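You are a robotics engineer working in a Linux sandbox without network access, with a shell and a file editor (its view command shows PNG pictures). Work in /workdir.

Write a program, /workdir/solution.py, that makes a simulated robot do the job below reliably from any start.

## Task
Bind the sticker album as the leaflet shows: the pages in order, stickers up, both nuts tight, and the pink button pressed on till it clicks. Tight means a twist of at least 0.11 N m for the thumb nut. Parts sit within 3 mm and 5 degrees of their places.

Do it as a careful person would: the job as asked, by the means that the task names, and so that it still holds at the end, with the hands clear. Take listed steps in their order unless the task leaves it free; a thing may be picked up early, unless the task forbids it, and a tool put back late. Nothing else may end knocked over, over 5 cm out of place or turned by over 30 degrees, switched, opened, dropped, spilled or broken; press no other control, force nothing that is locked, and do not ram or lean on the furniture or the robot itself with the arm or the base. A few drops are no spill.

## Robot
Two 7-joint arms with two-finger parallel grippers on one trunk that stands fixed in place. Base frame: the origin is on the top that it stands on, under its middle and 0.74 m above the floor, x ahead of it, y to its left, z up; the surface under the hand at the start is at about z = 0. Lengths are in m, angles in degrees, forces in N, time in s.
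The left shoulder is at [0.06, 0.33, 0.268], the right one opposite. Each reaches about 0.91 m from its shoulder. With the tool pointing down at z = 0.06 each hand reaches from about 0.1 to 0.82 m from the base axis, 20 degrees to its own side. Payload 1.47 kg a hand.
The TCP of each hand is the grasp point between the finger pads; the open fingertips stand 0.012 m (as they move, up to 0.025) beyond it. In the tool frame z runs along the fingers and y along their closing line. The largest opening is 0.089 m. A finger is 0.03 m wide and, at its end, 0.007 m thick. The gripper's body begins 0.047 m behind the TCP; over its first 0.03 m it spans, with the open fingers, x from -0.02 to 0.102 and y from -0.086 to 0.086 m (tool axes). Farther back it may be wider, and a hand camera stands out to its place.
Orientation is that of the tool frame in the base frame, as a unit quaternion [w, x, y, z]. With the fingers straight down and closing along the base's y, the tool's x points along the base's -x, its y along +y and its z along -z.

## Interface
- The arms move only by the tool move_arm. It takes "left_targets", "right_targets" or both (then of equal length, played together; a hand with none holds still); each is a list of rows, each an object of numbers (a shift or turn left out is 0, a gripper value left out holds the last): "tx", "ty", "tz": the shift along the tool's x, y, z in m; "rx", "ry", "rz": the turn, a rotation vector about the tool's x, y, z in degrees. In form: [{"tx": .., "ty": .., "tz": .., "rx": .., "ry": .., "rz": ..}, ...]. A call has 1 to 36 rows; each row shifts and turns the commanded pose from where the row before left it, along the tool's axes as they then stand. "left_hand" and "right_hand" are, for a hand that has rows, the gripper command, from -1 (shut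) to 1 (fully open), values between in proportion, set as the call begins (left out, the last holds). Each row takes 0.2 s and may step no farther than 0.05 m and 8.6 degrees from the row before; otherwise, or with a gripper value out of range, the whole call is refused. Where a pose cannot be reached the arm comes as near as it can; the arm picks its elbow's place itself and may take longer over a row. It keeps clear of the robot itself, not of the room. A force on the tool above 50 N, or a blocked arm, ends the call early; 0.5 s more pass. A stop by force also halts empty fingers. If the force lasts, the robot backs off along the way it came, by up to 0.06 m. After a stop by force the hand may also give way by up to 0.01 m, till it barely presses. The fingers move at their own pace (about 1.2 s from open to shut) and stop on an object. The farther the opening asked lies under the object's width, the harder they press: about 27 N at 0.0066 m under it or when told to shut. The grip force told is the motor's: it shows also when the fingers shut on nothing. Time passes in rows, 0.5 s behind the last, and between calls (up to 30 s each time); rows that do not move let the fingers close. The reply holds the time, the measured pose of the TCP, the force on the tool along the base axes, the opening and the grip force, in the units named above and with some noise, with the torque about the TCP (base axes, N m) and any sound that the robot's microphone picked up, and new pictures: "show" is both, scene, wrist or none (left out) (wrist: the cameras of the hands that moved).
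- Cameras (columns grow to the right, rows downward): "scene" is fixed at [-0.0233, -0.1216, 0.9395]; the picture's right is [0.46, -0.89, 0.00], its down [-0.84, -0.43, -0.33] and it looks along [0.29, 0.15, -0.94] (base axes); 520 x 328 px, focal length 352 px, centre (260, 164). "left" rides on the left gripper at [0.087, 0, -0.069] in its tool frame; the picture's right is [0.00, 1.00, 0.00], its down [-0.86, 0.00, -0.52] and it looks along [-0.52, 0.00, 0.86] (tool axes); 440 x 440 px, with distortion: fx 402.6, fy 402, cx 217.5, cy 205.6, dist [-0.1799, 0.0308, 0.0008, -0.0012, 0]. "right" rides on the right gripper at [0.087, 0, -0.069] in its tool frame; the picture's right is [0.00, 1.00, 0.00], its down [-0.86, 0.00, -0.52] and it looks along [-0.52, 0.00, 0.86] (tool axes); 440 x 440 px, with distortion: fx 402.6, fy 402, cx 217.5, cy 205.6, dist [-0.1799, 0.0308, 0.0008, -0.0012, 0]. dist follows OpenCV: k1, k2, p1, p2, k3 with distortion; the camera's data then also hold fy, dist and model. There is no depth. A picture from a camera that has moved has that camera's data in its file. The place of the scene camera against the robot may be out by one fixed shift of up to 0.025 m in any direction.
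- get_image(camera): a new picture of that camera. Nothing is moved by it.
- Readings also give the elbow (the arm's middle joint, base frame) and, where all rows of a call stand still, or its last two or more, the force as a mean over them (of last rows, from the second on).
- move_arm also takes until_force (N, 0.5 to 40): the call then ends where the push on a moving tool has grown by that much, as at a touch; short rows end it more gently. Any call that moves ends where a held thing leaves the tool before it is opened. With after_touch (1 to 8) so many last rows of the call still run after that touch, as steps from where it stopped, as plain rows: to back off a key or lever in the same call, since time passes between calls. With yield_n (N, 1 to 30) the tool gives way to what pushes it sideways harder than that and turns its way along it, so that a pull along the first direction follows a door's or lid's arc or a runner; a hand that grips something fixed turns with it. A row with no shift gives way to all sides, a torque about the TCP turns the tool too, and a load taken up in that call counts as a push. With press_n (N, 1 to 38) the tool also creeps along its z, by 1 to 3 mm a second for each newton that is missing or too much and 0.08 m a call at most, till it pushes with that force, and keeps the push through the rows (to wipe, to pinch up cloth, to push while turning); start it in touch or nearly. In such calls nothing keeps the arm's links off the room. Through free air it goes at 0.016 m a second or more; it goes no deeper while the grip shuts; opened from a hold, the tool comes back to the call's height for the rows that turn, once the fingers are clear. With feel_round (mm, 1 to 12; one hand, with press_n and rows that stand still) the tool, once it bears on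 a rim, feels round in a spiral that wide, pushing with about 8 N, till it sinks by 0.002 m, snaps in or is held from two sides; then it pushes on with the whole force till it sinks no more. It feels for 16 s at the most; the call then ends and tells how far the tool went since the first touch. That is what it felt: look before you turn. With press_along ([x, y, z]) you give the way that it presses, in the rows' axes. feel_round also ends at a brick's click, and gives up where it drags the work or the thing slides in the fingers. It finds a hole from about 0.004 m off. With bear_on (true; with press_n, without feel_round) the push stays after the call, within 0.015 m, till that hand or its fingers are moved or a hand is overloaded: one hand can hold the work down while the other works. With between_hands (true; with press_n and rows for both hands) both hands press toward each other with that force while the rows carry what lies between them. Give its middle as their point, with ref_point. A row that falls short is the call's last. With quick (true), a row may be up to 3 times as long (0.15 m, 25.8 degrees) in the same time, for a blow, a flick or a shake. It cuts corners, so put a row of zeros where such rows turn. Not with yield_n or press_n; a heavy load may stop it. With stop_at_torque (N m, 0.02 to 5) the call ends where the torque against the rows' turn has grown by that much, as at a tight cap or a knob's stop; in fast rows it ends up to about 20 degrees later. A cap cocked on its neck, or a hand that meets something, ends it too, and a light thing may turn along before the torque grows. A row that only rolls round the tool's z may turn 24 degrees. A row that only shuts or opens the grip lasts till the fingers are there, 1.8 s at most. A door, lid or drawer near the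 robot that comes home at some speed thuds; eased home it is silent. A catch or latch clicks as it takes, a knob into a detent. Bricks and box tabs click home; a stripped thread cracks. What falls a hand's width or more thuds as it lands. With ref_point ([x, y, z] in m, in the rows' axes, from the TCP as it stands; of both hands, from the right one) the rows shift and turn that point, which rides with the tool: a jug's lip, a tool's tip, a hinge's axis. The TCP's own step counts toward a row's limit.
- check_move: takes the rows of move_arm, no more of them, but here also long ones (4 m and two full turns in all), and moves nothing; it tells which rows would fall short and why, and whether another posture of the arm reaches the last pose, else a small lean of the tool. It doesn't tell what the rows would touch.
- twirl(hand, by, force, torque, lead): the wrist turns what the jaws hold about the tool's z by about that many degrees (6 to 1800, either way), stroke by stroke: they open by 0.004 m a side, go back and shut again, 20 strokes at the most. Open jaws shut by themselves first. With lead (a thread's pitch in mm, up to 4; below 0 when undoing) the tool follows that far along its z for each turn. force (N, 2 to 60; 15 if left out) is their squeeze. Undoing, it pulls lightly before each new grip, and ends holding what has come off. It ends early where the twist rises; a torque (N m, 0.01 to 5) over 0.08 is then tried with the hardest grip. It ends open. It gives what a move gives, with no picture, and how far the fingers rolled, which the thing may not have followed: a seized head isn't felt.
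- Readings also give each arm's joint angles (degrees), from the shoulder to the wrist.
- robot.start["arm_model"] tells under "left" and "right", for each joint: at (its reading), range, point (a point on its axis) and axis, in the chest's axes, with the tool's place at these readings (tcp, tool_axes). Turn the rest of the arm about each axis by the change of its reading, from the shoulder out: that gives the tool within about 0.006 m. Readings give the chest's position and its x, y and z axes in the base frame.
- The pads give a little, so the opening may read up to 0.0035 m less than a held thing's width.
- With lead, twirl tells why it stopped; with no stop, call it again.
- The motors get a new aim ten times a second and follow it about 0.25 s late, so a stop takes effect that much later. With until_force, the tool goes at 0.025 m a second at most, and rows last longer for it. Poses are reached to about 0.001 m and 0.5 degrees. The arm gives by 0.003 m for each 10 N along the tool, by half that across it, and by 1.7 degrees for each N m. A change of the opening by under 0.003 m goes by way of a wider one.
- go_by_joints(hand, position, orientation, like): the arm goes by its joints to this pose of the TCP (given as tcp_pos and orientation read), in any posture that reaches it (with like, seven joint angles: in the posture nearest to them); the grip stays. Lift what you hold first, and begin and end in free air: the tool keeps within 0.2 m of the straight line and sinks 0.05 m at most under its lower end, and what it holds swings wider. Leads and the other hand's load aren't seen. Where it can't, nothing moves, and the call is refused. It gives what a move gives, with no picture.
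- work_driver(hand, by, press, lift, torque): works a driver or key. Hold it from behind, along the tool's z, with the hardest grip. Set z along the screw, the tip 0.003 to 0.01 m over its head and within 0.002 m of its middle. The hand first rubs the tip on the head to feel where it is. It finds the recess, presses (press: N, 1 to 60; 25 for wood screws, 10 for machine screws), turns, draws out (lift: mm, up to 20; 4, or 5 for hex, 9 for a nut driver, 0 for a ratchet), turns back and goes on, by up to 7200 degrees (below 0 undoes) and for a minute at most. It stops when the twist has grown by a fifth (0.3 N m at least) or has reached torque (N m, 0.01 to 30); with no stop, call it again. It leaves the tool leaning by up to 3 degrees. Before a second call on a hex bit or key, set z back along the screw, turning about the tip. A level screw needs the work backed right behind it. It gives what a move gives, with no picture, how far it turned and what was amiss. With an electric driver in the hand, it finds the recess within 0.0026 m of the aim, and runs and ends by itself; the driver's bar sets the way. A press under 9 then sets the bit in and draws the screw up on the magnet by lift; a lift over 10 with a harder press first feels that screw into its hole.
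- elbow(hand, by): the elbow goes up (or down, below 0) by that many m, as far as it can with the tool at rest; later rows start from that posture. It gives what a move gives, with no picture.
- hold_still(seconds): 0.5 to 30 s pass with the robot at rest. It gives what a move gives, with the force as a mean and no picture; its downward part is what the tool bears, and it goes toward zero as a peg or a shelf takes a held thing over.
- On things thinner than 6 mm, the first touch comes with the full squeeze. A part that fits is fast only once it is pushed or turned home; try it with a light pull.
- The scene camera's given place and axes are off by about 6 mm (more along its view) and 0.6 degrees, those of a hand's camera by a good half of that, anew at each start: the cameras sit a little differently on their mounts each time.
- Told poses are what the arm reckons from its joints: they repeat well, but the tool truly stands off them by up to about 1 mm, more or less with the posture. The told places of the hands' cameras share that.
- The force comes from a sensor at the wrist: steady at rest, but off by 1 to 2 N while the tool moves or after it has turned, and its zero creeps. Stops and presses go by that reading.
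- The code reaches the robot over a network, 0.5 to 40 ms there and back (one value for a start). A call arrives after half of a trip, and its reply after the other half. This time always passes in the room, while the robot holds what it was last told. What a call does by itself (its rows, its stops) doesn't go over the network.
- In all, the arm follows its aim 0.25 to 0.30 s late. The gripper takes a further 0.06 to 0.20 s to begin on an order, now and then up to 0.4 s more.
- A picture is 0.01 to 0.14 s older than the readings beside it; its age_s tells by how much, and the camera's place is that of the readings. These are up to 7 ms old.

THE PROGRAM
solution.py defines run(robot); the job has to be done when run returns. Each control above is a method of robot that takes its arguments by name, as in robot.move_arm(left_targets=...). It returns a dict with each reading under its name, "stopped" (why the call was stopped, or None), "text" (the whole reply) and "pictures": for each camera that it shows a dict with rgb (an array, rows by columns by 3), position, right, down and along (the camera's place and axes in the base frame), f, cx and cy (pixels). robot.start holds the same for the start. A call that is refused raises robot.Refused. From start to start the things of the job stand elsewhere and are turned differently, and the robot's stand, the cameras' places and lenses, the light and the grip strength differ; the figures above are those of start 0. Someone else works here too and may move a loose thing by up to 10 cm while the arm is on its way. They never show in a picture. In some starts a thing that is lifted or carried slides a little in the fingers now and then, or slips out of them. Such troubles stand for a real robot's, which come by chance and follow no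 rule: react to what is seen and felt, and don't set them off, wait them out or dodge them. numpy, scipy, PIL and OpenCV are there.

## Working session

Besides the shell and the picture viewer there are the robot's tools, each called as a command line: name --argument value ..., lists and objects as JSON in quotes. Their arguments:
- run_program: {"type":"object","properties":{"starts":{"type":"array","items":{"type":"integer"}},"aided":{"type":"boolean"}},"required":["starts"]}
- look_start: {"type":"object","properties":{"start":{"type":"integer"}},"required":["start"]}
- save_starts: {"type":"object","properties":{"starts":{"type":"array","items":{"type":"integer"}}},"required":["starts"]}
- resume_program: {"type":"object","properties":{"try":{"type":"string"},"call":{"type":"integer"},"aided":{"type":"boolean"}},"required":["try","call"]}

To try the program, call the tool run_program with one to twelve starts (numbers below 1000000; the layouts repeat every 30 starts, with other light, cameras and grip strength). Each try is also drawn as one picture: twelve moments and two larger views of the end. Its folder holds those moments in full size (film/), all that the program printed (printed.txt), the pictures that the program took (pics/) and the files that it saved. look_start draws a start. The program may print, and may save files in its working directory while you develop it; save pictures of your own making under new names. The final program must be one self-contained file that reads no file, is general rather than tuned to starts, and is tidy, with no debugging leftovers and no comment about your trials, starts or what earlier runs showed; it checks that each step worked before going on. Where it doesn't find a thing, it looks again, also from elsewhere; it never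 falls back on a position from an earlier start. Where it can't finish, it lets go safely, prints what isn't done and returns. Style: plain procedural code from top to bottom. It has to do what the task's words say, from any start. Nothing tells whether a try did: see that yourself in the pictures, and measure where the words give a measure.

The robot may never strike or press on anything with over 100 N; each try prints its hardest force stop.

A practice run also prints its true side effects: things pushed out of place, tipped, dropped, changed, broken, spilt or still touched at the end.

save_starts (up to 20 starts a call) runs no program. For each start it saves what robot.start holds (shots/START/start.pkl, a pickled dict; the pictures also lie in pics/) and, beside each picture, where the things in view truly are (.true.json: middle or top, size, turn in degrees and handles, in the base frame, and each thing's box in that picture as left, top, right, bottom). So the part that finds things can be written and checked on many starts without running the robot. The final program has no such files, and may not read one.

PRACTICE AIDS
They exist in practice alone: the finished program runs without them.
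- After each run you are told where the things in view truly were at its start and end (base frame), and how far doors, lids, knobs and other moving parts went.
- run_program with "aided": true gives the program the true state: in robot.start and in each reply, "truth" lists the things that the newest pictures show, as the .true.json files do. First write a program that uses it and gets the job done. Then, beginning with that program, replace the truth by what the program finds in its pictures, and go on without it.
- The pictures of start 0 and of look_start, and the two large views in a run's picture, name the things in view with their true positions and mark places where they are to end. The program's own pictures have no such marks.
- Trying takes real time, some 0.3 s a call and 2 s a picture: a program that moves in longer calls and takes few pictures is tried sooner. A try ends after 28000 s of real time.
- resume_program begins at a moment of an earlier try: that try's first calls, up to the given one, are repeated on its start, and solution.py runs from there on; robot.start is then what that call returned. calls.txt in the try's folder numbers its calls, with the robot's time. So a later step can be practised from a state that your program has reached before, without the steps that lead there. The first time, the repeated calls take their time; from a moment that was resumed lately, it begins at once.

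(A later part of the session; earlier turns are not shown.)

```bash
cd /workdir; cat src/20_see.py
```

```text
# ---------------------------------------------------------------- pictures

def look(hand):
    """A new picture from a hand at rest, with its colours balanced."""
    pic = dict(follow(hand, [S['aim'][hand]], show='wrist')['pictures'][hand])
    return prepare(pic, hand, tool(hand), gap(hand))


def prepare(pic, hand, pose, opening):
    rgb = pic['rgb'].astype(np.float32)
    bright = rgb.max(2)
    plain = (bright - rgb.min(2) < 0.35 * bright) & (bright > 60) & (bright < 245)
    if plain.mean() > 0.2:
        S['white'][hand] = np.median(rgb[plain] / rgb[plain].mean(1)[:, None], 0)
    balanced = rgb / S['white'][hand]
    balanced = np.where(rgb > 248, balanced.max(2, keepdims=True), balanced)  # overexposed channels
    smooth = cv2.GaussianBlur(balanced, (0, 0), 0.8)
    u, _, v = np.linalg.svd(np.transpose([pic['right'], pic['down'], pic['along']]))
    pic.update(hand=hand, tool=pose, gap=opening, told=frame(pic['position'], u @ v), smooth=smooth,
               hsv=cv2.cvtColor(smooth / 255, cv2.COLOR_RGB2HSV))
    dbg_pic(pic)  #DBG
    return pic


def camera(pic):
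    """The camera's pose, with its mount's error taken out."""
    return nudge(pic['told'], S['mount'][pic['hand']])


def lens(pic):
    scale = 1 + S['mount'][pic['hand']][6]
    return np.array([pic['f'], pic['fy']]) * scale, np.array([pic['cx'], pic['cy']])


def project(pic, points):
    local = apply(inverse(camera(pic)), points)
    depth = np.maximum(local[..., 2], 1e-4)
    x, y = np.clip(local[..., 0] / depth, -1, 1), np.clip(local[..., 1] / depth, -1, 1)
    k1, k2, p1, p2, k3 = pic['dist']
    r = x * x + y * y
    radial = 1 + r * (k1 + r * (k2 + r * k3))
    focal, centre = lens(pic)
    return centre + focal * np.stack([x * radial + 2 * p1 * x * y + p2 * (r + 2 * x * x),
                                      y * radial + 2 * p2 * x * y + p1 * (r + 2 * y * y)], -1)


def rays(pic, pixels):
    focal, centre = lens(pic)
    flat = ((np.asarray(pixels, float) - centre) / focal).reshape(-1, 1, 2)
    flat = cv2.undistortPoints(flat, np.eye(3), np.asarray(pic['dist'], float))[:, 0]
    return np.c_[flat, np.ones(len(flat))] @ camera(pic)[:3, :3].T


def on_plane(pic, pixels, z):
    eye, directions = camera(pic)[:3, 3], rays(pic, pixels)
    return eye + directions * ((z - eye[2]) / np.minimum(directions[:, 2], -0.05))[:, None]


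def sample(image, pixels):
    pixels = pixels.reshape(len(pixels), -1, 2).astype(np.float32)
    return cv2.remap(image, pixels[..., 0], pixels[..., 1], cv2.INTER_LINEAR,
                     borderMode=cv2.BORDER_REPLICATE)


def in_view(pic, points, margin=0.001):
    """Which points lie in the picture and not behind a finger."""
    pixels = project(pic, points)
    seen = np.all((pixels > 4) & (pixels < np.array(pic['rgb'].shape[1::-1]) - 5), axis=1)
    back = inverse(pic['tool'])
    eye, ends = apply(back, camera(pic)[:3, 3]), apply(back, points)
    tip = tip_depth(pic['gap'])
    for x in np.linspace(-FINGER_HALF - margin, FINGER_HALF + margin, 12):
        share = (x - eye[0]) / np.minimum(ends[:, 0] - eye[0], -1e-6)
        _, y, z = (eye + share[:, None] * (ends - eye)).T
        thickness = np.interp(tip - z, [0.012, 0.016, 0.04], [0.007, 0.012, 0.03])
        across = np.abs(y) - pic['gap'] / 2
        seen &= ~((share < 1.02) & (z < tip + margin) & (across > -margin)
                  & (across < thickness + margin))
    return seen


def coloured(hsv, name):
    hue, spread, least, most = COLOUR[name]
    return ((np.abs(wrap(hsv[..., 0] - hue)) < spread) & (hsv[..., 1] > least)
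            & (hsv[..., 1] <= most) & (hsv[..., 2] > 0.12))


def share_coloured(pic, name, points):
    """The share of these points that show the part's colour; nan if few are in view."""
    seen = in_view(pic, points)
    if seen.sum() < 0.2 * len(points):
        return np.nan
    return coloured(sample(pic['hsv'], project(pic, points[seen])), name).mean()


def patches(pic, name):
    """The outlines of the patches that have a part's colour."""
    mask = coloured(pic['hsv'], name).astype(np.uint8)
    mask = cv2.morphologyEx(mask, cv2.MORPH_CLOSE, np.ones((3, 3), np.uint8))
    mask = cv2.morphologyEx(mask, cv2.MORPH_OPEN, np.ones((3, 3), np.uint8))
    contours = cv2.findContours(mask, cv2.RETR_EXTERNAL, cv2.CHAIN_APPROX_NONE)[0]
    return [c[:, 0] for c in contours if cv2.contourArea(c) > 30]


# ---------------------------------------------------------------- seeing flat parts

def rest_height(name):
    """The height of a part's top as it is laid out."""
    return BOARD_Z + THICK[name] + (0 if name == 'back' else SUPPORT_HEIGHT)


def pictured_share(pic, name, pose, x):
    """How much of a lengthwise band is taken up by stickers or the label."""
    band = grid(x + np.array([-0.002, 0, 0.002]), np.linspace(-0.05, 0.05, 40))
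    return 1 - share_coloured(pic, name, apply(pose, band))


def shows_margin(pic, name, pose, ends=()):
    """Whether the plain margin along the holes, and that at these ends, has this part's colour."""
    width = HALF_WIDTH[name] - 0.004
    bands = [grid(np.linspace(0, width, 12), [end * 0.056]) for end in ends]
    return (share_coloured(pic, name, apply(pose, grid([width], np.linspace(-0.055, 0.055, 30)))) > 0.5
            and not any(share_coloured(pic, name, apply(pose, band)) < 0.4 for band in bands))


def fit_patch(pic, name, contour, guess):
    """Lifts and tilts a rough pose till the part's outline lies on a patch's. Gives the share of
    the outline that agrees, and the pose."""
    eye, directions = camera(pic)[:3, 3], rays(pic, contour[::max(1, len(contour) // 100)])
    spread = np.array([0.01, 0.01, 0.006, 0.08, 0.08, 0.1])

    def outside(change):
        back = inverse(nudge(guess, change) @ frame([0, 0, -THICK[name] / 2]))
        start, ways = apply(back, eye), directions @ back[:3, :3].T
        local = start[:2] - ways[:, :2] * start[2] / np.minimum(ways[:, 2:], -0.05)
        return (np.abs(local) - [HALF_WIDTH[name], HALF_LENGTH]).max(1)

    change = np.zeros(6)
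    for soft in (0.004, 0.0015):
        change = least_squares(lambda x: np.r_[softened(outside(x) / soft), 0.7 * x / spread],
                               change, x_scale=spread, max_nfev=15).x
    pose = nudge(guess, change)
    corners = project(pic, apply(pose, grid([-1, 1], [-1, 1]) * [HALF_WIDTH[name], HALF_LENGTH, 0]))
    length = np.abs(corners - corners[[1, 3, 0, 2]]).max(1).sum()
    return np.mean(np.abs(outside(change)) < 0.0025) * max(1, len(contour) / length), pose


def patch_pose(pic, name, contour):
    """The rough pose of a flat part that makes this patch, lying or leaning, or None."""
    fits = []
    for roll in np.radians((0, 30, -30, 55, -55)):
        z = rest_height(name) + 0.5 * HALF_WIDTH[name] * abs(roll)
        ground = on_plane(pic, contour, z)[:, :2].astype(np.float32)
        middle, size, angle = cv2.minAreaRect(ground * 1000)
        if size[0] > size[1]:
            size, angle = size[::-1], angle + 90
        if 90 < size[1] < 170 and 0.45 < size[0] / 2000 / HALF_WIDTH[name] < 2.2:
            guess = frame([*np.divide(middle, 1000), z], rot_z(wrap(2 * angle) / 2) @ rot([0, roll, 0]))
            share, pose = fit_patch(pic, name, contour, guess)
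            fits.append((share - 0.05 * abs(roll), pose))
            if share > 0.85 and slant(pose[:3, 2]) < 10:
                break
    share, pose = max(fits, key=lambda fit: fit[0], default=(0, None))
    return pose if share > 0.6 else None


def spot_flats(pic, name):
    """Rough poses of the things in a picture that look like this part, face up. Stickers and label
    lie off the middle, away from the holes; the bar and the back are plain."""
    found = []
    for contour in patches(pic, name):
        pose = patch_pose(pic, name, contour)
        if pose is None or not on_table(pose[:3, 3], -0.02) or not -0.012 < pose[2, 3] < 0.06:
            continue
        near, far = (pictured_share(pic, name, pose, x * HALF_WIDTH[name]) for x in (-0.46, 0.46))
        if name in ('bar', 'back'):
            if near < 0.25 and far < 0.25:
                found.append(pose)
        elif abs(near - far) > 0.2:
            found.append(pose @ frame([0, 0, 0], rot_z(180 * (far > near))))
    return found


def on_table(position, margin=0.0):
    """Whether a place lies before the leaflet, whose drawings have the parts' colours."""
    limit = S['middle'][0] + 0.21 if 'middle' in S else 0.55
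    return 0 < position[0] < limit + margin and abs(position[1]) < 0.7


def outline(name):
    """Points along the rim of a flat part's top face, and their outward directions."""
    width, points, normals = HALF_WIDTH[name], [], []
    for side in (-1, 1):
        for y in np.arange(-0.057, 0.058, 0.002):
            if side > 0 or abs(y - TAB_Y.get(name, 1)) > 0.013:
                points.append([side * width, y, 0])
                normals.append([side, 0, 0])
        for x in np.arange(0.002 - width, width - 0.0019, 0.001):
            points.append([x, side * HALF_LENGTH, 0])
            normals.append([0, side, 0])
    return np.array(points, float), np.array(normals, float)


def edge_offsets(slope, weight, offsets):
    """Where each row of slope has its best peak, and whether that is a true edge."""
    a, b, c = slope[:, :-2], slope[:, 1:-1], slope[:, 2:]
    merit = b * (weight * np.ones_like(slope))[:, 1:-1] * ((b >= a) & (b >= c))
    best = np.arange(len(slope)), merit.argmax(1)
    a, b, c = a[best], b[best], c[best]
    return offsets[1:-1][best[1]] + 0.25 * (a - c) / np.minimum(a - 2 * b + c, -1e-6), merit[best] > 1


def off_colour(profiles, colour):
    """How far pixels are from a colour in light or shade."""
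    light = np.clip(profiles @ colour / (colour @ colour), 0.4, 1.3)
    return np.linalg.norm(profiles - light[..., None] * colour, axis=-1)


def teal(profiles):
    return np.maximum(profiles[..., 2] - profiles[..., 0], 0)


def flat_edges(pic, name, pose, reach, rim):
    """Pairs points of a part's outline with the edges found near them in the picture. The
    outline is its silhouette or, with rim, that of its top face, for a part in the stack."""
    points, normals = outline(name)
    inner = apply(pose, points - 0.0025 * normals)
    if not rim:
        eye = apply(inverse(pose), camera(pic)[:3, 3])
        points[((eye - points) * normals).sum(1) > 0, 2] -= THICK[name]
    seen = in_view(pic, apply(pose, points))
    if seen.sum() < 20:
        return None
    points, normals, inner = points[seen], normals[seen], project(pic, inner[seen])
    pixels = project(pic, apply(pose, points))
    along = project(pic, apply(pose, points + 1e-4 * np.cross([0, 0, 1], normals))) - pixels
    across = along[:, ::-1] * [1, -1] / np.linalg.norm(along, axis=1)[:, None]
    across *= np.sign((across * (project(pic, apply(pose, points + 1e-4 * normals)) - pixels))
                      .sum(1))[:, None]
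    own = coloured(sample(pic['hsv'], inner), name)[:, 0]
    if own.sum() < 10:
        return None
    colour = np.median(sample(pic['smooth'], inner)[own, 0], 0)
    offsets = np.arange(-reach - 0.5, reach + 0.6, 0.5)
    inside, before, after = (
        sample(pic['smooth'], pixels[:, None] + across[:, None] * (offsets + shift)[:, None])
        for shift in (-2.5, -0.5, 0.5))
    if name == 'back':
        slope, weight, offsets = teal(before) - teal(after), 1, offsets + 0.3
    elif rim:
        slope = np.linalg.norm(after - before, axis=-1)
        weight = np.exp(-((inside - colour) ** 2).sum(-1) / (0.09 * colour @ colour))
    else:
        slope = off_colour(after, colour) - off_colour(before, colour)
        weight = 1 / (1 + (off_colour(inside, colour) / (0.08 * np.linalg.norm(colour))) ** 4)
    exact, good = edge_offsets(slope, weight, offsets)
    if good.sum() < 15:
        return None
    return points[good], (pixels + across * exact[:, None])[good], across[good], len(points)


def softened(errors):
    """Errors with the outliers tamed."""
    return np.sign(errors) * np.sqrt(np.log1p(errors ** 2))


def edge_misses(pic, pose, edges):
    points, pixels, across, _ = edges
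    return ((project(pic, apply(pose, points)) - pixels) * across).sum(1)


def fit_flat(pic, name, guess, spread, rim=False, reaches=(16, 8, 4, 3)):
    """Fits a part's outline to a picture. spread tells how far each of the six coordinates may
    be from the guess. Gives the pose and the share of the visible outline that agrees."""
    spread = np.r_[spread[:3], np.radians(spread[3:])]
    change = np.zeros(6)
    for reach in reaches:
        edges = flat_edges(pic, name, nudge(guess, change), reach, rim)
        if edges is None:
            return guess, 0.0
        soft = max(0.5, reach / 5)

        def misses(x):
            errors = edge_misses(pic, nudge(guess, x), edges) / soft
            return np.r_[softened(errors), 2 * x / spread]

        change = least_squares(misses, change, x_scale=spread, max_nfev=20).x
    pose = nudge(guess, change)
    score = (np.abs(edge_misses(pic, pose, edges)) < 1).sum() / edges[3]
    dbg_fit(pic, name, pose, edges, score)  #DBG
    return pose, score


# ---------------------------------------------------------------- finding the album

def view_pose(target, yaw, height):
    """The upright tool's pose at this height that has the target in the picture's middle."""
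    pose = tool_pose([target[0], target[1], height], yaw)
    return pose @ frame([0.6 * (height + 0.069 - target[2]) - 0.087, 0, 0])


def find_album():
    """Roughly finds the album's back in its jig."""
    park('right')
    for x, y in ((0.3, 0.05), (0.26, -0.05), (0.36, 0.15), (0.3, -0.15), (0.2, 0.05)):
        travel('left', tool_pose([x, y, 0.3], 0, -15))
        found = spot_flats(look('left'), 'back')
        if found:
            pose = min(found, key=lambda pose: pose[0, 3])
            S['middle'] = np.r_[pose[:2, 3], rest_height('back')]
            S['album'] = dict.fromkeys(SIDE, frame(S['middle'], rot_z(heading(pose[:3, 0]))))
            return
    raise Trouble("the album's back was not found")


def calibrate(hand):
    """Views the album's back from several sides and touches it. That gives the error of the
    camera's mount and the back's pose as this arm reckons it."""
    side, album, pics = SIDE[hand], S['album'][hand], []
    yaw = heading(album[:3, 0])
    set_gap(hand, FULL_GAP)
    for turn, height, dx, dy in ((90, 0.24, 0, 0.07), (20, 0.1, 0.025, 0), (180, 0.1, -0.025, 0),
                                 (90, 0.1, 0.03, 0), (90, 0.1, -0.03, 0)):
        pose = view_pose(album[:3, 3] + [dx, side * dy, 0], yaw + side * turn, height)
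        (glide if pics else travel)(hand, pose)
        pics.append(look(hand))
    S['views'].append(pics[0])
    rough = [min(spot_flats(pic, 'back'), default=album,
                 key=lambda pose: np.linalg.norm(pose[:3, 3] - album[:3, 3])) for pic in pics]
    rough = [fit_flat(pic, 'back', pose, (0.01, 0.01, 0.005, 3, 3, 5), True)[0]
             for pic, pose in zip(pics, rough)]
    edges = [flat_edges(pic, 'back', pose, 3, True) for pic, pose in zip(pics, rough)]
    if any(e is None for e in edges):
        return False

    width, middle = 0.02, np.mean([pose[:3, 3] for pose in rough], 0)
    level = tool_pose(middle + [0, 0, tip_depth(width)], yaw + 90 * side)
    glide(hand, at_height(level, 0.09), **jaws(hand, width))
    feel(hand, at_height(level, album[2, 3] + tip_depth(width) + 0.005), step=0.005)
    touched = feel(hand, at_height(level, album[2, 3] + tip_depth(width) - 0.005), 3, 0.001)
    z = tool(hand)[2, 3] - tip_depth(gap(hand))
    print('touch', touched, z)  #DBG
    rise(hand, 0.1)
    if not touched or abs(z - album[2, 3]) > 0.004:
        return False

    def album_at(x):
        return frame([middle[0] + x[7], middle[1] + x[8], z], rot_z(yaw + np.degrees(x[9])))

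    spread = np.array([0.003] * 3 + [0.005] * 3 + [0.007, 0.02, 0.02, 0.1])

    def misses(x):
        S['mount'][hand] = x[:7]
        errors = [edge_misses(pic, album_at(x), e) for pic, e in zip(pics, edges)]
        return np.r_[0.25 * softened(np.concatenate(errors)), x / spread]

    best = least_squares(misses, np.zeros(10), x_scale=spread).x
    error = np.median(np.abs(misses(best))) / 0.25
    S['album'][hand] = S['jig'][hand] = album_at(best)
    S['middle'] = S['album'][hand][:3, 3]
    print('CAL', hand, best[:3] * 1000, np.degrees(best[3:6]), best[6], fmt(album_at(best)), 'err %.2f' % error)  #DBG
    return error < 0.7


def track_posts(pic):
    """Finds the posts' tips by their outlines, since the album can shift in its jig."""
    jig, rim = S['jig'][pic['hand']], []
    eye = apply(inverse(jig), camera(pic)[:3, 3])
    for y in (-POST_Y, POST_Y):
        tip = np.array([POST_X, y, POST_HEIGHT - POST_RADIUS])
        side = unit(np.cross(tip - eye, [0, 0, 1]))
        end = unit(np.cross(side, tip - eye))
        rim += [(tip - [0, 0, down], sign * side)
                for down in np.linspace(0.001, 0.005, 4) for sign in (-1, 1)]
        rim += [(tip, np.cos(a) * side + np.sin(a) * end) for a in np.linspace(0, np.pi, 9)]
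    axes, normals = np.transpose(rim, (1, 0, 2))
    shifts = grid(*[np.linspace(-0.0032, 0.0032, 33)] * 2)
    inner, outer = (
        sample(pic['smooth'], project(pic, apply(jig, shifts[:, None] + axes + radius * normals)))
        for radius in (POST_RADIUS - 0.0005, POST_RADIUS + 0.0005))
    shift = shifts[np.sqrt(np.linalg.norm(inner - outer, axis=-1)).mean(1).argmax()]
    print('POSTS %.1f %.1f  %.2f' % (*shift[:2] * 1000, share_coloured(pic, 'nut', apply(jig, axes + shift))))  #DBG
    if share_coloured(pic, 'nut', apply(jig, axes + shift)) > 0.6:
        shift = shift * (np.linalg.norm(shift) > 0.0009)
        S['album'] = {hand: pose @ frame(shift) for hand, pose in S['jig'].items()}


def overviews():
    """Camera poses that between them show the whole table before the leaflet."""
    x, y = S['middle'][:2]
    for hand, dx, dy, yaw, height in (
            ('left', 0.0, 0.0, 90, 0.3), ('right', 0.0, 0.0, -90, 0.3),
            ('left', 0.0, 0.0, 0, 0.3), ('left', -0.12, 0.0, 180, 0.25),
            ('left', 0.05, 0.25, 0, 0.3), ('right', 0.05, -0.25, 0, 0.3),
            ('left', -0.1, 0.3, 130, 0.25), ('right', -0.1, -0.25, -130, 0.25),
            ('left', 0.1, 0.0, 0, 0.2), ('left', 0.0, 0.35, 70, 0.3)):
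        pose = view_pose([x + dx, y + dy, 0], yaw, height)
        if has_room(pose, FULL_GAP) and reaches(hand, pose):
            yield hand, pose


def sightings(spot):
    """Yields what spot finds, first in the pictures at hand, then in new ones from all round."""
    for pic in S['views'][::-1]:
        yield from spot(pic)
    S['views'] = []
    for hand, pose in overviews():
        set_gap(hand, FULL_GAP)
        if travel(hand, pose):
            S['views'].append(look(hand))
            yield from spot(S['views'][-1])
```

```bash
cd /workdir; cat src/40_small.py src/50_round.py
```

```text
# ---------------------------------------------------------------- seeing nuts and button

def round_patches(pic, name, z):
    """The patches that could be a nut or the button at about this height, with their places."""
    found = []
    for contour in patches(pic, name):
        (u, v), radius = cv2.minEnclosingCircle(contour)
        place = on_plane(pic, [[u, v]], z)[0]
        size = 2 * radius * apply(inverse(camera(pic)), place)[2] / pic['f']
        fill = cv2.contourArea(cv2.convexHull(contour)) / (np.pi * radius ** 2)
        if 0.015 < size < 0.034 and fill > 0.5:
            found.append((place, contour))
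    return found


def spot_rounds(pic, name):
    """Rough places of the loose things in a picture that look like a nut or the button."""
    found, eye = [], camera(pic)[:3, 3]
    for place, _ in round_patches(pic, name, BOARD_Z + HEIGHT[name] / 2):
        if not floor_at(place):
            place = eye + (place - eye) * (eye[2] - HEIGHT[name] / 2) / (eye[2] - place[2])
        fixed = any(np.linalg.norm(np.cross(unit(place - eye), done - eye)) < 0.009
                    for done in S['fixed'])
        if on_table(place, 0.015) and not fixed:
            found.append(place)
    return found


def round_frame(middle, axis):
    """A round part's frame: in its middle, z pointing from its bore to its cap."""
    turn = np.cross([0, 0, 1], unit(axis))
    return frame(middle, rot(unit(turn + [1e-9, 0, 0]) * np.radians(slant(unit(axis)))))


def ring(radius, z, count=24):
    angles = np.linspace(0, 2 * np.pi, count, endpoint=False)
    return np.c_[radius * np.cos(angles), radius * np.sin(angles), np.full(count, z)]


def extents(ways, basis):
    """How far a bundle of rays reaches to each side of the basis's last axis."""
    local = ways @ basis
    return (local[:, :2] / local[:, 2:] @ ring(1, 0)[:, :2].T).max(0)


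def bore_evidence(pic, name, pose):
    """Above zero where the end that is in view looks as it should: dark in the middle for the
    bore's end, plain for the cap."""
    facing = pose[:3, 2] @ unit(camera(pic)[:3, 3] - pose[:3, 3])
    z = np.sign(facing) * HEIGHT[name] / 2
    middle, around = (sample(pic['hsv'], project(pic, apply(pose, ring(radius, z))))[:, 0, 2]
                      for radius in (0.0012, 0.0055))
    darkness = np.clip(0.72 - np.median(middle) / np.percentile(around, 25), -0.25, 0.25) * 4
    return -darkness * np.sign(facing) * np.clip(2.5 * abs(facing) - 0.4, 0, 1)


def fit_round(pics, name, place):
    """The pose of a nut or the button from its silhouettes in pictures from several sides, or
    None."""
    views = []
    for pic in pics:
        near = [(np.linalg.norm(at - place), contour)
                for at, contour in round_patches(pic, name, place[2])]
        distance, contour = min(near, key=lambda item: item[0], default=(1, None))
        if distance < 0.025:
            ways = rays(pic, contour)
            basis = round_frame(place, ways.mean(0))[:3, :3]
            views.append((pic, camera(pic)[:3, 3], basis, extents(ways, basis)))
    if len(views) < 2:
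        return None
    body = np.vstack([ring(radius, z - HEIGHT[name] / 2) for radius, z in PROFILE[name]])

    def pose_at(start, x):
        return nudge(start, np.r_[x[:5], 0])

    def misses(x, start):
        points = apply(pose_at(start, x), body)
        return np.concatenate([(extents(points - eye, basis) - seen) * np.linalg.norm(place - eye)
                               for _, eye, basis, seen in views]) + x[5]

    def penalised(x, start):
        return np.r_[softened(misses(x, start) / 0.00025), x[5] / 0.0001]

    across = np.vstack([basis[:, :2].T for _, _, basis, _ in views])
    offsets = np.concatenate([eye @ basis[:, :2] for _, eye, basis, _ in views])
    middle = np.linalg.lstsq(across, offsets, rcond=None)[0]
    found = []
    for axis in np.vstack([[[0, 0, 1], [0, 0, -1]], ring(1, 0.6, 5), -ring(1, 0.6, 5)]):
        start = round_frame(middle, axis)
        best = least_squares(penalised, np.zeros(6), x_scale=[0.001] * 3 + [0.2, 0.2, 0.0003],
                             args=(start,), max_nfev=15)
        pose = pose_at(start, best.x)
        evidence = sum(bore_evidence(pic, name, pose) for pic, *_ in views)
        found.append((best.cost - 4 * evidence, np.median(np.abs(misses(best.x, start))), pose))
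    cost, error, pose = min(found, key=lambda item: item[0])
    print('ROUND', name, [p['n'] for p, *_ in views], (pose[:3, 3] * 1000).round(1), 'tilt %.0f to %.0f' % (slant(pose[:3, 2]), heading(pose[:3, 2])), 'err %.2f cost %.1f' % (error * 1000, cost), 'next', min([(round(c, 1), round(slant(p[:3, 2]))) for c, e, p in found if p[:3, 2] @ pose[:3, 2] < 0.9], default=None), [round(float(bore_evidence(p, name, pose)), 1) for p, *_ in views])  #DBG
    return pose if error < 0.0006 and np.linalg.norm(pose[:3, 3] - place) < 0.04 else None


def close_views(hand, place):
    """Tool poses from which a place is seen from close by, round about."""
    toward = heading(shoulder(hand) - place[:2])
    for turn in (0, 45, -45, 90, -90, 135, -135):
        for back, up in ((0, 0.065), (0.05, 0.065), (0.1, 0.09)):
            pose = tool_pose(place + [0, 0, up], toward + turn) @ frame([back, 0, 0])
            if clearance(pose, FULL_GAP, 0.01) > 0.008 and reaches(hand, pose):
                yield pose
                break


def measure_round(name, place):
    """Looks at a round part from three sides. Gives the hand and the part's pose, or Nones."""
    for hand in hands_for(place):
        pics = []
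        for pose in close_views(hand, place):
            set_gap(hand, FULL_GAP)
            if travel(hand, pose):
                pics.append(look(hand))
                if not any(np.linalg.norm(at - place) < 0.03
                           for at, _ in round_patches(pics[0], name, place[2])):
                    return None, None
            if len(pics) >= 3:
                part = fit_round(pics, name, place)
                if part is not None or len(pics) > 3:
                    break
        else:
            part = fit_round(pics, name, place)
        if part is not None:
            S['others'] = [at for pic in pics for kind in HEIGHT for at in spot_rounds(pic, kind)
                           if np.linalg.norm(at[:2] - part[:2, 3]) > 0.015]
            return hand, part
    return None, None


# ---------------------------------------------------------------- handling nuts and button

def body_low(name, pose):
    """The height of a round part's lowest point."""
    rims = [ring(radius, z - HEIGHT[name] / 2) for radius, z in PROFILE[name]]
    return apply(pose, np.vstack(rims))[:, 2].min()


def round_grips(name, part, margin):
    """The ways to grip a round part without meeting anything, as a cost, the tool's yaw and lean,
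    the tool's pose and the part's width between the fingers."""
    axis, middle = part[:3, 2], part[:3, 3]
    for yaw in wrap(heading(axis) + np.arange(0, 360, 15)):
        skew = abs(axis @ rot_z(yaw)[:, 1])
        if 0.27 < skew < 0.96:
            continue
        width = DIAMETER[name] if skew < 0.5 else HEIGHT[name]
        tip = tip_depth(width)
        for lean in (0, 15, -15, 25, -25, -40):
            for offset in (0, -0.004, 0.004, -0.009, 0.009):
                take = tool_pose(middle, yaw, lean) @ frame([-offset, 0, 0.008 - tip])
                take = shifted(take, [0, 0, max(0, 0.001 - clearance(take, width + 0.009, margin))])
                x, _, z = apply(inverse(take), middle + np.outer([-0.004, 0, 0.004], axis)).T
                cover = np.clip(np.minimum(tip - z, FINGER_HALF - np.abs(x)), -0.002, 0.005).mean()
                if cover > 0.0015:
                    crowded = clearance(take, width + 0.009, margin + 0.004) < 0
                    cost = (abs(lean) / 100 + 250 * (0.005 - cover) + 2 * min(skew, 1.1 - skew)
                            + 10 * abs(offset) + 0.3 * crowded)
                    yield cost, yaw, lean, take, width


def righting_cost(name, held, lean):
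    """How much is left to do once a held part is let go on the board with the tool at this lean.
    Tilted by less than half a right angle it settles upright."""
    pose = tool_pose([0, 0, 0], 0, lean)
    tips = apply(pose, grid([-FINGER_HALF, FINGER_HALF], [0]) + [0, 0, tip_depth(0.02)])[:, 2].min()
    fall = max(0, body_low(name, pose @ held) - tips)
    left = np.interp(slant((pose @ held)[:3, 2]), (0, 30, 45, 60, 75, 100, 118, 130, 180),
                     (0, 0.5, 2, 4.5, 4, 4, 6, 8, 8))
    return left + abs(lean) / 200 + 150 * fall + 5 * (fall > 0.006)


def free_place(hand, lean, near):
    """A tool pose of this lean over a free part of the board, or None."""
    spots = grid(np.linspace(-0.1, 0.1, 5), [-0.145, 0.145]) + [*S['middle'][:2], BOARD_Z]
    for spot in sorted(spots, key=lambda spot: np.linalg.norm(spot - near)):
        if any(np.linalg.norm(spot - other) < 0.055 for other in S['others']):
            continue
        for turn in (0, 30, -30, 60, -60, 90, -90):
            pose = tool_pose(spot, heading(shoulder(hand) - spot[:2]) + turn, lean)
            pose = pose @ frame([0, 0, -tip_depth(0.02)])
            pose = shifted(pose, [0, 0, FINGER_HALF * abs(pose[2, 0])])
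            if (clearance(pose, 0.04, 0.01) > -0.003
                    and posture(hand, [at_height(pose, 0.08), pose]) is not None):
                return pose
    return None


def round_plans(seer, name, part, pin, margin):
    """Yields ways to move a round part, the best first: hand, grip, width, and where it is to be
    laid down; None there means that it can go straight on its pin."""
    options = []
    for cost, yaw, lean, take, width in round_grips(name, part, margin):
        held = inverse(take) @ part
        direct = slant(part[:3, 2]) < 1 and lean == 0 and abs(held[0, 3]) < 0.001
        for hand in SIDE:
            base = cost + 0.5 * (hand != seer) + abs(wrist_roll(hand, take)) / 500
            if direct:
                options.append((base - 5, hand, yaw, lean, None, take, width))
            options += [(base + righting_cost(name, held, put), hand, yaw, lean, put, take, width)
                        for put in (25, 15, 0, -15, -25, -40, -52, -65)]
    tried, places = set(), {}
    for cost, hand, yaw, lean, put, take, width in sorted(options, key=lambda option: option[0]):
        if (hand, put) not in places:
            places[hand, put] = (pin_pose(hand, name, pin) if put is None
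                                 else free_place(hand, put, part[:3, 3]))
        if places[hand, put] is None or (hand, yaw, lean) in tried:
            continue
        tried.add((hand, yaw, lean))
        if reaches(hand, take):
            print('PLAN', name, '%.2f' % cost, hand, 'yaw %.0f lean' % yaw, lean, 'put', put, 'held', (apply(inverse(take), part[:3, 3]) * 1000).round(1), 'left %.0f' % slant((places[hand, put] @ inverse(take) @ part)[:3, 2]))  #DBG
            yield hand, take, width, None if put is None else places[hand, put]


def pin_pose(hand, name, pin):
    """The upright tool's pose with the TCP on the tip of a post or the stud."""
    yaw = 90 * SIDE[hand] if name == 'nut' else 180
    pose = S['album'][hand] @ tool_pose(pin, yaw)
    return pose if reaches(hand, pose) else None


def grip_round(hand, part, take, width):
    """Picks a round part up from the hovering pose. Gives its pose in the hand, or None."""
    settle(hand, shifted(take, [0, 0, 0.018]))
    if feel(hand, take, 3, 0.002):
        glide(hand, shifted(S['aim'][hand], [0, 0, 0.0007]))
    if tool(hand)[2, 3] < take[2, 3] + 0.004:
        set_gap(hand, width - 0.01)
        if holds(hand) and abs(gap(hand) - width + 0.001) < 0.0035:
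            held = inverse(tool(hand)) @ part
            axis = held[:3, 2] * ([1, 0, 1] if abs(held[1, 2]) < 0.5 else [0, 1, 0])
            rise(hand, tool(hand)[2, 3] + 0.012, 0.004)
            return round_frame(held[:3, 3] * [1, 0, 1], axis)
        set_gap(hand, width + 0.009)
    rise(hand, 0.09)
    return None


def carry_low(hand, pose):
    """Takes a round part to a pose, no higher than the things on the way ask for."""
    start = S['aim'][hand]
    way = (pose[:3, 3] - start[:3, 3]) * [1, 1, 0]
    out = shifted(start, way * min(0.4, 0.05 / max(np.linalg.norm(way), 0.01)))
    poses = [start] + line(hand, start, out, 0.02) + line(hand, out, pose, 0.02)
    needs = [p[2, 3] + np.clip(0.012 - clearance(p, 0.02, 0.012), 0, 0.06) for p in poses]
    heights = [max(need - 0.01 * max(0, abs(i - j) - 1) for j, need in enumerate(needs))
               for i in range(len(poses))]
    rise(hand, heights[0], 0.01)
    if holds(hand):
        follow(hand, [at_height(p, z) for p, z in zip(poses[1:], heights[1:])])
    end = at_height(pose, heights[-1])
    return holds(hand) and (is_at(hand, end) or travel(hand, end)) and holds(hand)


def lay_down(hand):
    """Lowers what the hand holds till it touches, and lets go."""
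    if holds(hand):
        now = S['aim'][hand]
        feel(hand, shifted(now, [0, 0, -0.005 - max(0, tips_height(hand, now))]), 3, 0.002)
        set_gap(hand, gap(hand) + 0.012)
    rise(hand, tool(hand)[2, 3] + 0.03, 0.006)


def fetch_round(name, pin):
    """Brings a nut or the button upright over its pin. One that is tipped over, or lies where no
    upright grip fits, is first laid on a free part of the board. After a grip that failed, the
    fingers keep another margin from what is around. Gives the hand and the part's pose in it."""
    last, margins = [], [0.001, 0.004, 0.002, 0.006]
    for _ in range(12):
        seer = None
        for place in chain(last, sightings(lambda pic: spot_rounds(pic, name))):
            seer, part = measure_round(name, place)
            if seer:
                break
        if seer is None:
            break
        if min(slant(part[:3, 2]), slant(-part[:3, 2])) < 14:
            part = round_frame(part[:3, 3], part[:3, 2] * [0, 0, 1])
        S['leaflet'] = max(S['leaflet'], part[0, 3] - S['middle'][0] + 0.008)
        last = [part[:3, 3]]
        held = None
        for hand, take, width, put in round_plans(seer, name, part, pin, margins[0]):
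            shift = S['jig'][hand][:3, 3] - S['jig'][seer][:3, 3]
            set_gap(hand, width + 0.009)
            if travel(hand, shifted(take, shift + [0, 0, 0.045]), [take]):
                held = grip_round(hand, shifted(part, shift), shifted(take, shift), width)
                break
        if held is None:
            margins = np.roll(margins, -1)
            continue
        if put is None:
            if carry_low(hand, shifted(pin_pose(hand, name, pin), [0, 0, 0.04])):
                return hand, held
        elif carry_low(hand, put):
            last = [apply(put, held[:3, 3]) * [1, 1, 0] + [0, 0, BOARD_Z + 0.007]]
        lay_down(hand)
        S['views'] = []
    raise Trouble(f'a {name} could not be picked up')
```

```bash
cd /workdir; cat src/60_fasten.py src/90_run.py src/95_dbg.py; cat dev/drop.py dev/off.py dev/fl.sh dev/lg.sh dev/ed.py dev/p.py; python3 dev/lay.py; ls; ls dev
```

```text
# ---------------------------------------------------------------- fastening nuts and button

def tap(hand, pose):
    """Lowers the held part to a pose and beyond. Gives how far it sank past it, or None."""
    settle(hand, shifted(pose, [0, 0, 0.008]))
    if holds(hand) and feel(hand, shifted(pose, [0, 0, -0.008]), 6, 0.001) and holds(hand):
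        return pose[2, 3] - S['aim'][hand][2, 3]
    return None


def set_on_pin(hand, name, pin, held):
    """Feels for a pin with the held part's bore, in widening rings, till it sinks in. A tap on the
    bar first tells how far the part stands out of the fingers. Gives the upright tool's pose over
    the pin, or None."""
    bore = apply(held, [0, 0, -HEIGHT[name] / 2])
    over = pin_pose(hand, name, pin) @ frame(-bore)
    on_bar = shifted(over, seat(hand, 'bar')[:3, 3] - apply(S['album'][hand], pin))
    level = S['aim'][hand][2, 3]
    glide(hand, at_height(on_bar, level))
    sunk = tap(hand, on_bar)
    print('REF', name, sunk and round(sunk * 1000, 1))  #DBG
    rise(hand, level, 0.008)
    if sunk is None:
        return None
    over = shifted(over, [0, 0, -sunk])
    glide(hand, at_height(over, level))
    for spot in np.vstack([[0, 0, 0], ring(0.0016, 0, 6), ring(0.003, 0, 12)]):
        sunk = tap(hand, shifted(over, spot))
        print('TAP', name, spot * 1000, sunk and round(sunk * 1000, 1), force(hand))  #DBG
        if sunk is None:
            break
        if sunk > 0.0029:
            return tool(hand) @ frame(bore * [1, 1, 0])
        over = shifted(over, [0, 0, max(-sunk, 0)])
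        rise(hand, over[2, 3] + 0.008, 0.004)
    return None


def put_on_pin(name, pin):
    """Fetches a nut or the button and leaves it on its pin. Gives the hand, still around it, and
    the tool's pose over the pin."""
    for _ in range(5):
        hand, held = fetch_round(name, pin)
        pose = set_on_pin(hand, name, pin, held)
        if pose is not None:
            set_gap(hand, DIAMETER[name] + 0.009)
            return hand, tool_pose(pose[:3, 3], tool_yaw(pose))
        put = free_place(hand, 0, S['middle'])
        if holds(hand) and put is not None:
            carry_low(hand, put)
        lay_down(hand)
        S['views'] = []
    raise Trouble(f'a {name} would not take on its pin')


def turn_tight(hand, pose):
    """Turns a nut down its post. Tells whether the twist rose to the torque."""
    for _ in range(6):
        settle(hand, pose)
        reply = note(hand, S['robot'].twirl(hand=hand, by=720, torque=NUT_TORQUE, lead=NUT_PITCH))
        if 'rose to the torque' in (reply['stopped'] or ''):
            return True
    return False


def screw_nut(y):
    """Puts a thumb nut on a post and turns it down till it is tight on the bar."""
    for _ in range(3):
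        hand, pose = put_on_pin('nut', [POST_X, y, POST_HEIGHT])
        bar = seat(hand, 'bar')[2, 3]
        tight = turn_tight(hand, at_height(pose, bar + 0.0035 + tip_depth(DIAMETER['nut'])))
        proud = press_on(hand, pose, bar + HEIGHT['nut'], 3)
        if proud > -0.002:
            break
        S['views'] = []
    if not tight or abs(proud) > 0.002:
        raise Trouble('a nut is not tight on the bar')
    S['fixed'].append(np.r_[pose[:2, 3], bar + HEIGHT['nut'] / 2])


def press_button():
    """Presses the button on the cover's stud till it has clicked."""
    for _ in range(3):
        hand, pose = put_on_pin('button', [STUD_X, STUD_Y, stack_height('bar') + STUD_HEIGHT])
        top = seat(hand, 'cover')[2, 3] + HEIGHT['button']
        for push in (6, 12, 20):
            if abs(press_on(hand, pose, top, push)) < 0.002 and S['clicked']:
                return
        if S['clicked']:
            break
        S['views'] = []
    raise Trouble('the button has not clicked on')


# ---------------------------------------------------------------- the job

def begin(robot):
    S.clear()
    S.update(robot=robot, reading=robot.start, views=[], jig={}, home={}, others=[], fixed=[],
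             stack=0.0, leaflet=LEAFLET_FOOT, clicked=False, mount={hand: np.zeros(7) for hand in SIDE},
             white={hand: np.ones(3, np.float32) for hand in SIDE})
    S['aim'] = {hand: tool(hand) for hand in SIDE}


def run(robot):
    begin(robot)
    left_to_do = list(FLATS) + ['first nut', 'second nut', 'button']
    try:
        find_album()
        for hand in SIDE:
            if not (calibrate(hand) or calibrate(hand)):
                raise Trouble("the album's back could not be measured")
        dbg_state('cal')  #DBG
        for name in FLATS:
            bind_flat(name)
            left_to_do.pop(0)
        dbg_state()  #DBG
        for y in (-POST_Y, POST_Y):
            screw_nut(y)
            left_to_do.pop(0)
            dbg_state('nut%+.0f' % (y * 1000))  #DBG
        press_button()
        print('Done: the album is bound.')
    except (Trouble, robot.Refused) as trouble:
        print(f'Not done: {", ".join(left_to_do)} ({trouble})')
    for step in (lay_down, park):
        for hand in SIDE:
            with suppress(Trouble, robot.Refused):
                step(hand)
import sys, pickle  #DBG
np.set_printoptions(precision=2, suppress=True, linewidth=200)
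import builtins, os
def print(*a, **k):
    if not DBG['save'] or str(a[0]).startswith(('Not done', 'Done', '!')): builtins.print(*a, **k)
    if DBG['save']:
        with open('log.txt', 'a') as f: builtins.print(*a, file=f)
DBG = dict(n=0, calls=0, save=True)
def fmt(T):
    return '[%.1f %.1f %.1f | %.1f %.1f %.1f]' % (*(T[:3, 3] * 1000), *np.degrees([np.arcsin(np.clip(-T[1, 2], -1, 1)), np.arcsin(np.clip(T[0, 2], -1, 1))]), heading(T[:3, 0]))
def dbg_call(hand, r, aim):
    DBG['calls'] += 1
    f = sys._getframe(2); names = []
    while f and len(names) < 4:
        if f.f_code.co_name not in ('follow', 'glide'): names.append(f.f_code.co_name)
        f = f.f_back
    T = tool(hand)
    extra = [l for l in r['text'].split('\n') if not any(l.startswith(k) for k in ('clock', 'left_', 'right_', 'chest', 'stops so', 'hardest', 'left joints allow', 'right joints allow', 'pictures'))]
    print('  .%d %.0fs %s %s [%.1f %.1f %.1f] y%.0f s%.0f' % (DBG['calls'], r['clock'], hand[0], '<'.join(names[:2]), *(T[:3, 3] * 1000), tool_yaw(T), slant(-T[:3, 2])), 'e', None if aim is None else ((T[:3, 3] - aim[:3, 3]) * 1000).round(1), 'F', r[hand + '_wrist_force'], 'g%.1f/%.0f' % (gap(hand) * 1000, r[hand + '_gripper_force']), 'el%.2f' % r[hand + '_elbow'][1], 'J4,7=%.0f,%.0f' % (r[hand + '_joint angles'][3], r[hand + '_joint angles'][6]), 'J5,6=%.0f,%.0f' % tuple(r[hand + '_joint angles'][4:6]), ' ; '.join(extra)[:400])
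def dbg_pic(pic):
    if 'n' in pic: return
    DBG['n'] += 1; pic['n'] = DBG['n']
    if DBG['save']:
        print('  PIC', pic['n'])
        pickle.dump({k: v for k, v in pic.items() if k not in ('smooth', 'hsv')} | dict(S={k: S.get(k) for k in ('mount', 'album', 'middle', 'white')}), open('p%03d.pkl' % pic['n'], 'wb'))
def dbg_draw(pic, tag, model, found):
    im = cv2.resize(pic['rgb'], None, fx=2, fy=2, interpolation=cv2.INTER_CUBIC)
    for pts, col in ((found, (255, 0, 255)), (model, (0, 255, 0))):
        for p in pts: cv2.circle(im, tuple(np.round((p * 2 + 0.5) * 8).astype(int).tolist()), 8, col, -1, cv2.LINE_AA, 3)
    cv2.putText(im, tag, (5, 870), 0, 0.7, (255, 255, 0), 2)
    DBG['last'] = im
    if DBG['save']: cv2.imwrite('f%03d.jpg' % pic['n'], im[..., ::-1])
def dbg_fit(pic, name, pose, edges, score):
    print('  FIT', pic['n'], name, fmt(pose), '%.2f' % score, edges[3])
    dbg_draw(pic, '%s %.2f' % (name, score), project(pic, apply(pose, edges[0])), edges[1])
def dbg_state(tag=''):
    print('STATE', tag, 'at call', DBG['calls'])
    pickle.dump({k: v for k, v in S.items() if k not in ('robot', 'views', 'reading')} | dict(clock=S['reading']['clock']), open('state%s.pkl' % tag, 'wb'))


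_thread = thread_flat
DROPPED = set()
def thread_flat(hand, name, held):
    if name in DROPPED: return _thread(hand, name, held)
    DROPPED.add(name)
    rng = np.random.default_rng(int(S['reading']['clock'] * 10) + SEED)
    over = at_height(S['album'][hand], S['album'][hand][2, 3] + POST_HEIGHT + THICK[name] + 0.014) @ inverse(held)
    rise(hand, over[2, 3], 0.01)
    way = (S['aim'][hand][:3, 3] - over[:3, 3]) * [1, 1, 0]
    d = min(rng.uniform(0, 0.115), 0.7 * np.linalg.norm(way) * rng.uniform(0.2, 1) if name in ('cover', 'bar') else 1)
    if holds(hand): carry(hand, shifted(over, unit(way) * d))
    print('DROP', name, 'at %.0f' % (d * 1000), (unit(way) * d * 1000).round())
    if holds(hand): set_gap(hand, gap(hand) + 0.007)
SEED = 0
def screw_nut(y): raise Trouble('flats only')
import sys,pickle,types,json,glob; sys.path.insert(0,'/workdir')
import numpy as np, cv2
from PIL import Image
src=''.join(open(f).read() for f in sorted(glob.glob('/workdir/src/*.py')))
exec(src); DBG['save']=False
def fake(s):
    d=pickle.load(open(f'/workdir/shots/{s%30}/start.pkl','rb')); begin(types.SimpleNamespace(start=d)); return d
def getpic(run,n):
    p=pickle.load(open(glob.glob(f'/workdir/runs/{run}*/p{n:03d}.pkl')[0],'rb'))
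    S.update({k:v for k,v in p.pop('S').items() if v is not None})
    return prepare(p,p['hand'],p['tool'],p['gap'])
#!/bin/bash
grep -v "^  \|^HELD\|^touch\|^CAL\|^PLAN\|^ROUND\|^NOT SEATED\|^POSTS\|^SEAT.*False\|^FOUND.* 6\.[0-9] | -\?0.0 -\?0.0 .*misses 0" /workdir/runs/$1/log.txt | cut -c1-${2:-100} | sed 's/^SHOVE \([a-z]*\) \[\([^|]*\)|.*\[\([^|]*\)|.*/SHOVE \1 \2> \3/'
#!/bin/bash
# short log
grep -v "^  PIC\|^  FIT\|^HELD\|^SEAT.*True\|^touch\|^CAL" /workdir/runs/$1*/log.txt | awk '!/^  \./ || /heard|left the tool|out of reach|above 50|blocked|rolled|would|short/' | sed 's/stopped in row \([0-9]*\) ([a-z]* hand): the force on the tool changed.*/TOUCH/; s/np.float64//g' | cut -c1-${2:-210}
import sys,re
def sub(f,a,b,n=1):
    p='/workdir/src/'+f; s=open(p).read()
    assert s.count(a)>=1,('missing',a[:60]); assert n==0 or s.count(a)==n,('count',s.count(a),a[:60])
    open(p,'w').write(s.replace(a,b))
def setfn(f,name,text):
    p='/workdir/src/'+f; s=open(p).read()
    m=re.search(r'^def %s\(.*?(?=^\S|\Z)'%name,s,re.S|re.M); assert m,name
    tail=re.search(r'\n*$',m.group(0)).group(0)
    open(p,'w').write(s[:m.start()]+(text.strip('\n')+tail if text.strip() else '')+s[m.end():])
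import sys,pickle,glob,numpy as np,cv2
from PIL import Image
# p.py out cols scale run:n ...
out,cols,sc=sys.argv[1],int(sys.argv[2]),float(sys.argv[3]); ims=[]
for a in sys.argv[4:]:
    r,n=a.split(':'); p=pickle.load(open(glob.glob(f'/workdir/runs/{r}/p{int(n):03d}.pkl')[0],'rb'))
    im=cv2.resize(np.ascontiguousarray(p['rgb']),None,fx=sc,fy=sc,interpolation=cv2.INTER_CUBIC if sc>1 else cv2.INTER_AREA)
    cv2.putText(im,a+' '+p['hand'][0],(5,16),0,0.5,(255,0,0),1); ims.append(im)
while len(ims)%cols: ims.append(ims[0]*0)
Image.fromarray(np.vstack([np.hstack(ims[i:i+cols]) for i in range(0,len(ims),cols)])).save(out)
0 [0.322 0.061] page(0,-225,18) page(99,225,18) page(-100,-225,18) page(-101,225,18) page(100,-225,18) page(-1,225,18) cover(110,0,21) bar(-115,0,20) nut(60,117,16) nut(74,320,7) button(6,95,15) back(0,0,27) leaflet(286,-29,133,y-88) L [0.3521, 0.1715, 0.3331] R [0.361, -0.1521, 0.3324]
1 [0.372 0.011] page(0,-225,18) page(99,225,18) page(-100,-225,18) page(-101,225,18) page(100,-225,18) page(-1,225,18) cover(110,0,21) bar(-115,0,20) nut(39,102,16) button(-234,-43,6) back(0,0,27) leaflet(284,11,133,y-92) L [0.3885, 0.0459, 0.3211] R [0.3995, -0.2333, 0.3165]
2 [ 0.372 -0.089] page(0,-225,18) page(99,225,18) page(-100,-225,18) page(-101,225,18) page(100,-225,18) page(-1,225,18) cover(110,0,21) bar(-115,0,20) nut(-176,321,7) nut(146,-133,16) leaflet(285,-55,133,y-92) back(0,0,27) L [0.4996, 0.0017, 0.2851] R [0.3802, -0.4834, 0.3528]
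3 [0.322 0.011] nut(135,-93,16) nut(5,-110,16) button(-204,-37,6) leaflet(297,18,133,y-92) L [0.3883, 0.049, 0.3134] R [0.3652, -0.2839, 0.3155]
4 [0.372 0.061] nut(-45,-96,16) nut(-148,30,16) button(-5,-124,15) L [0.4505, 0.105, 0.2464] R [0.3956, -0.2406, 0.3434]
5 [0.372 0.111] nut(-143,-129,16) button(-174,-249,6) leaflet(286,13,133,y-93) L [0.374, 0.1144, 0.3095] R [0.409, -0.2165, 0.3211]
6 [0.322 0.061] nut(-174,166,7) nut(85,-100,16) button(168,-97,10,t40) leaflet(300,-10,133,y-92) twine(340,-510,35,y90) L [0.3769, 0.1056, 0.3011] R [0.4167, -0.2022, 0.2902]
7 [0.372 0.111] nut(150,-97,16) nut(58,337,7) button(-255,-106,6) leaflet(294,-35,133,y-88) twine(340,-511,35,y90) L [0.4393, 0.143, 0.2509] R [0.4139, -0.207, 0.2638]
8 [0.372 0.111] nut(193,163,7,t180) nut(56,98,16) button(-24,-115,15) leaflet(303,19,133,y-89) twine(340,-510,35,y90) L [0.4188, 0.1961, 0.2955] R [0.4305, -0.1704, 0.2801]
9 [0.372 0.111] nut(-197,83,7) nut(-75,38,16) button(196,-4,9,t90) leaflet(306,-19,133,y-89) twine(340,-510,35,y90) L [0.3923, 0.2458, 0.3532] R [0.441, -0.1403, 0.2495]
10 [0.322 0.011] nut(50,-87,16) nut(-178,-150,7) button(40,107,15) leaflet(292,5,133,y-86) L [0.3878, 0.0539, 0.3417] R [0.3894, -0.2505, 0.3318]
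11 [0.372 0.061] nut(-144,98,16) nut(-2,-138,16) button(-71,-71,15) leaflet(290,-28,133,y-94) L [0.3714, 0.1239, 0.3381] R [0.3546, -0.1668, 0.3435]
12 [0.372 0.061] nut(-236,-117,7) nut(131,88,16) button(126,124,15) leaflet(293,11,133,y-91) L [0.4307, 0.1706, 0.2913] R [0.4209, -0.1929, 0.2712]
13 [0.322 0.061] nut(30,-133,16) nut(-2,133,16) button(124,132,15) leaflet(298,21,133,y-89) twine(340,-511,35,y90) L [0.3806, 0.0899, 0.318] R [0.4181, -0.1973, 0.265]
14 [0.372 0.111] nut(127,-99,16) nut(-161,301,9,t63) button(49,97,15) leaflet(297,-11,133,y-88) twine(340,-510,35,y90) L [0.399, 0.2342, 0.3408] R [0.4275, -0.1777, 0.2654]
15 [0.322 0.061] nut(-232,162,7) nut(-149,141,16) button(36,-374,6) leaflet(287,7,133,y-89) L [0.3879, 0.0546, 0.281] R [0.3689, -0.2796, 0.351]
16 [0.372 0.111] nut(102,-111,16) nut(145,96,16) button(59,-30,15) leaflet(289,-58,133,y-88) twine(340,-510,35,y90) L [0.3669, 0.1367, 0.3298] R [0.4388, -0.1476, 0.2867]
17 [0.322 0.011] nut(-245,107,7) nut(157,266,16) button(-213,-55,6) L [0.3899, 0.0371, 0.3355] R [0.3741, -0.2716, 0.3459]
18 [0.322 0.111] nut(47,-98,16) button(57,6,15) leaflet(299,-101,133,y-91) twine(340,-510,35,y90) L [0.407, 0.2206, 0.2857] R [0.4176, -0.1992, 0.2658]
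19 [0.322 0.061] nut(-204,37,7) button(-6,-91,15) leaflet(287,-30,133,y-94) L [0.4467, 0.1208, 0.2692] R [0.3388, -0.1968, 0.3495]
20 [0.372 0.111] nut(-153,81,16) nut(-211,-22,7) button(-168,-10,10,t42) twine(340,-511,35,y90) L [0.3564, 0.1617, 0.3298] R [0.4467, -0.1206, 0.2554]
21 [0.372 0.061] nut(-105,-124,16) nut(-52,52,16) button(-46,108,15) leaflet(297,56,133,y-89) twine(340,-510,35,y90) L [0.4536, 0.0951, 0.2637] R [0.4249, -0.2688, 0.2715]
22 [0.372 0.011] nut(-223,-150,7) nut(6,-98,16) button(120,-126,15) leaflet(290,63,133,y-87) twine(340,-510,35,y90) L [0.4626, -0.0047, 0.3054] R [0.4178, -0.3324, 0.2575]
23 [0.372 0.061] nut(-29,-125,16) nut(-144,329,7) button(-192,-226,9,t90) leaflet(282,46,133,y-88) L [0.3898, 0.0326, 0.3024] R [0.3918, -0.246, 0.2884]
24 [0.372 0.111] nut(85,-105,16) nut(48,137,16) button(-2,-357,6) leaflet(302,16,133,y-89) twine(340,-511,35,y90) L [0.3746, 0.1135, 0.3024] R [0.4052, -0.2246, 0.3035]
25 [0.372 0.061] nut(181,105,10,t151) nut(-87,133,16) button(-174,99,6) L [0.4412, 0.1394, 0.2725] R [0.4274, -0.1776, 0.284]
26 [0.372 0.111] nut(128,-121,16) nut(-71,29,16) button(-70,-54,15) leaflet(291,84,133,y-89) twine(340,-510,35,y90) L [0.4443, 0.1291, 0.2919] R [0.4313, -0.1681, 0.273]
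27 [ 0.322 -0.039] nut(45,-94,16) nut(107,-134,16) button(168,-270,10,t43) leaflet(278,15,133,y-89) twine(340,-511,35,y90) L [0.4616, -0.0319, 0.2912] R [0.4427, -0.4632, 0.2968]
28 [0.322 0.061] nut(13,-85,16) nut(-141,-114,16) button(24,139,15) leaflet(288,-9,133,y-92) twine(340,-511,35,y90) L [0.3583, 0.1583, 0.3361] R [0.4107, -0.2133, 0.2688]
29 [0.372 0.011] nut(-185,122,7,t180) nut(-140,-108,16) button(63,-347,6) leaflet(297,12,133,y-91) L [0.5604, 0.0242, 0.2591] R [0.3739, -0.272, 0.3095]
build.sh
dev
out
pics
runs
shots
solution.py
src
start0
col.py
crops.py
drop.py
e1.py
e2.py
e3.py
ed.py
fl.sh
geo.py
k.py
lay.py
lg.sh
lib.py
m.py
mont.py
off.py
p.py
r1.py
res.py
t1.py
t10.py
t2.py
t3.py
t4.py
t5.py
t6.py
t7.py
t8.py
t9.py
vis0.py
vis1.py
vis2.py
w.py
x1.py
x2.py
x3.py
x5.py
z.py
```

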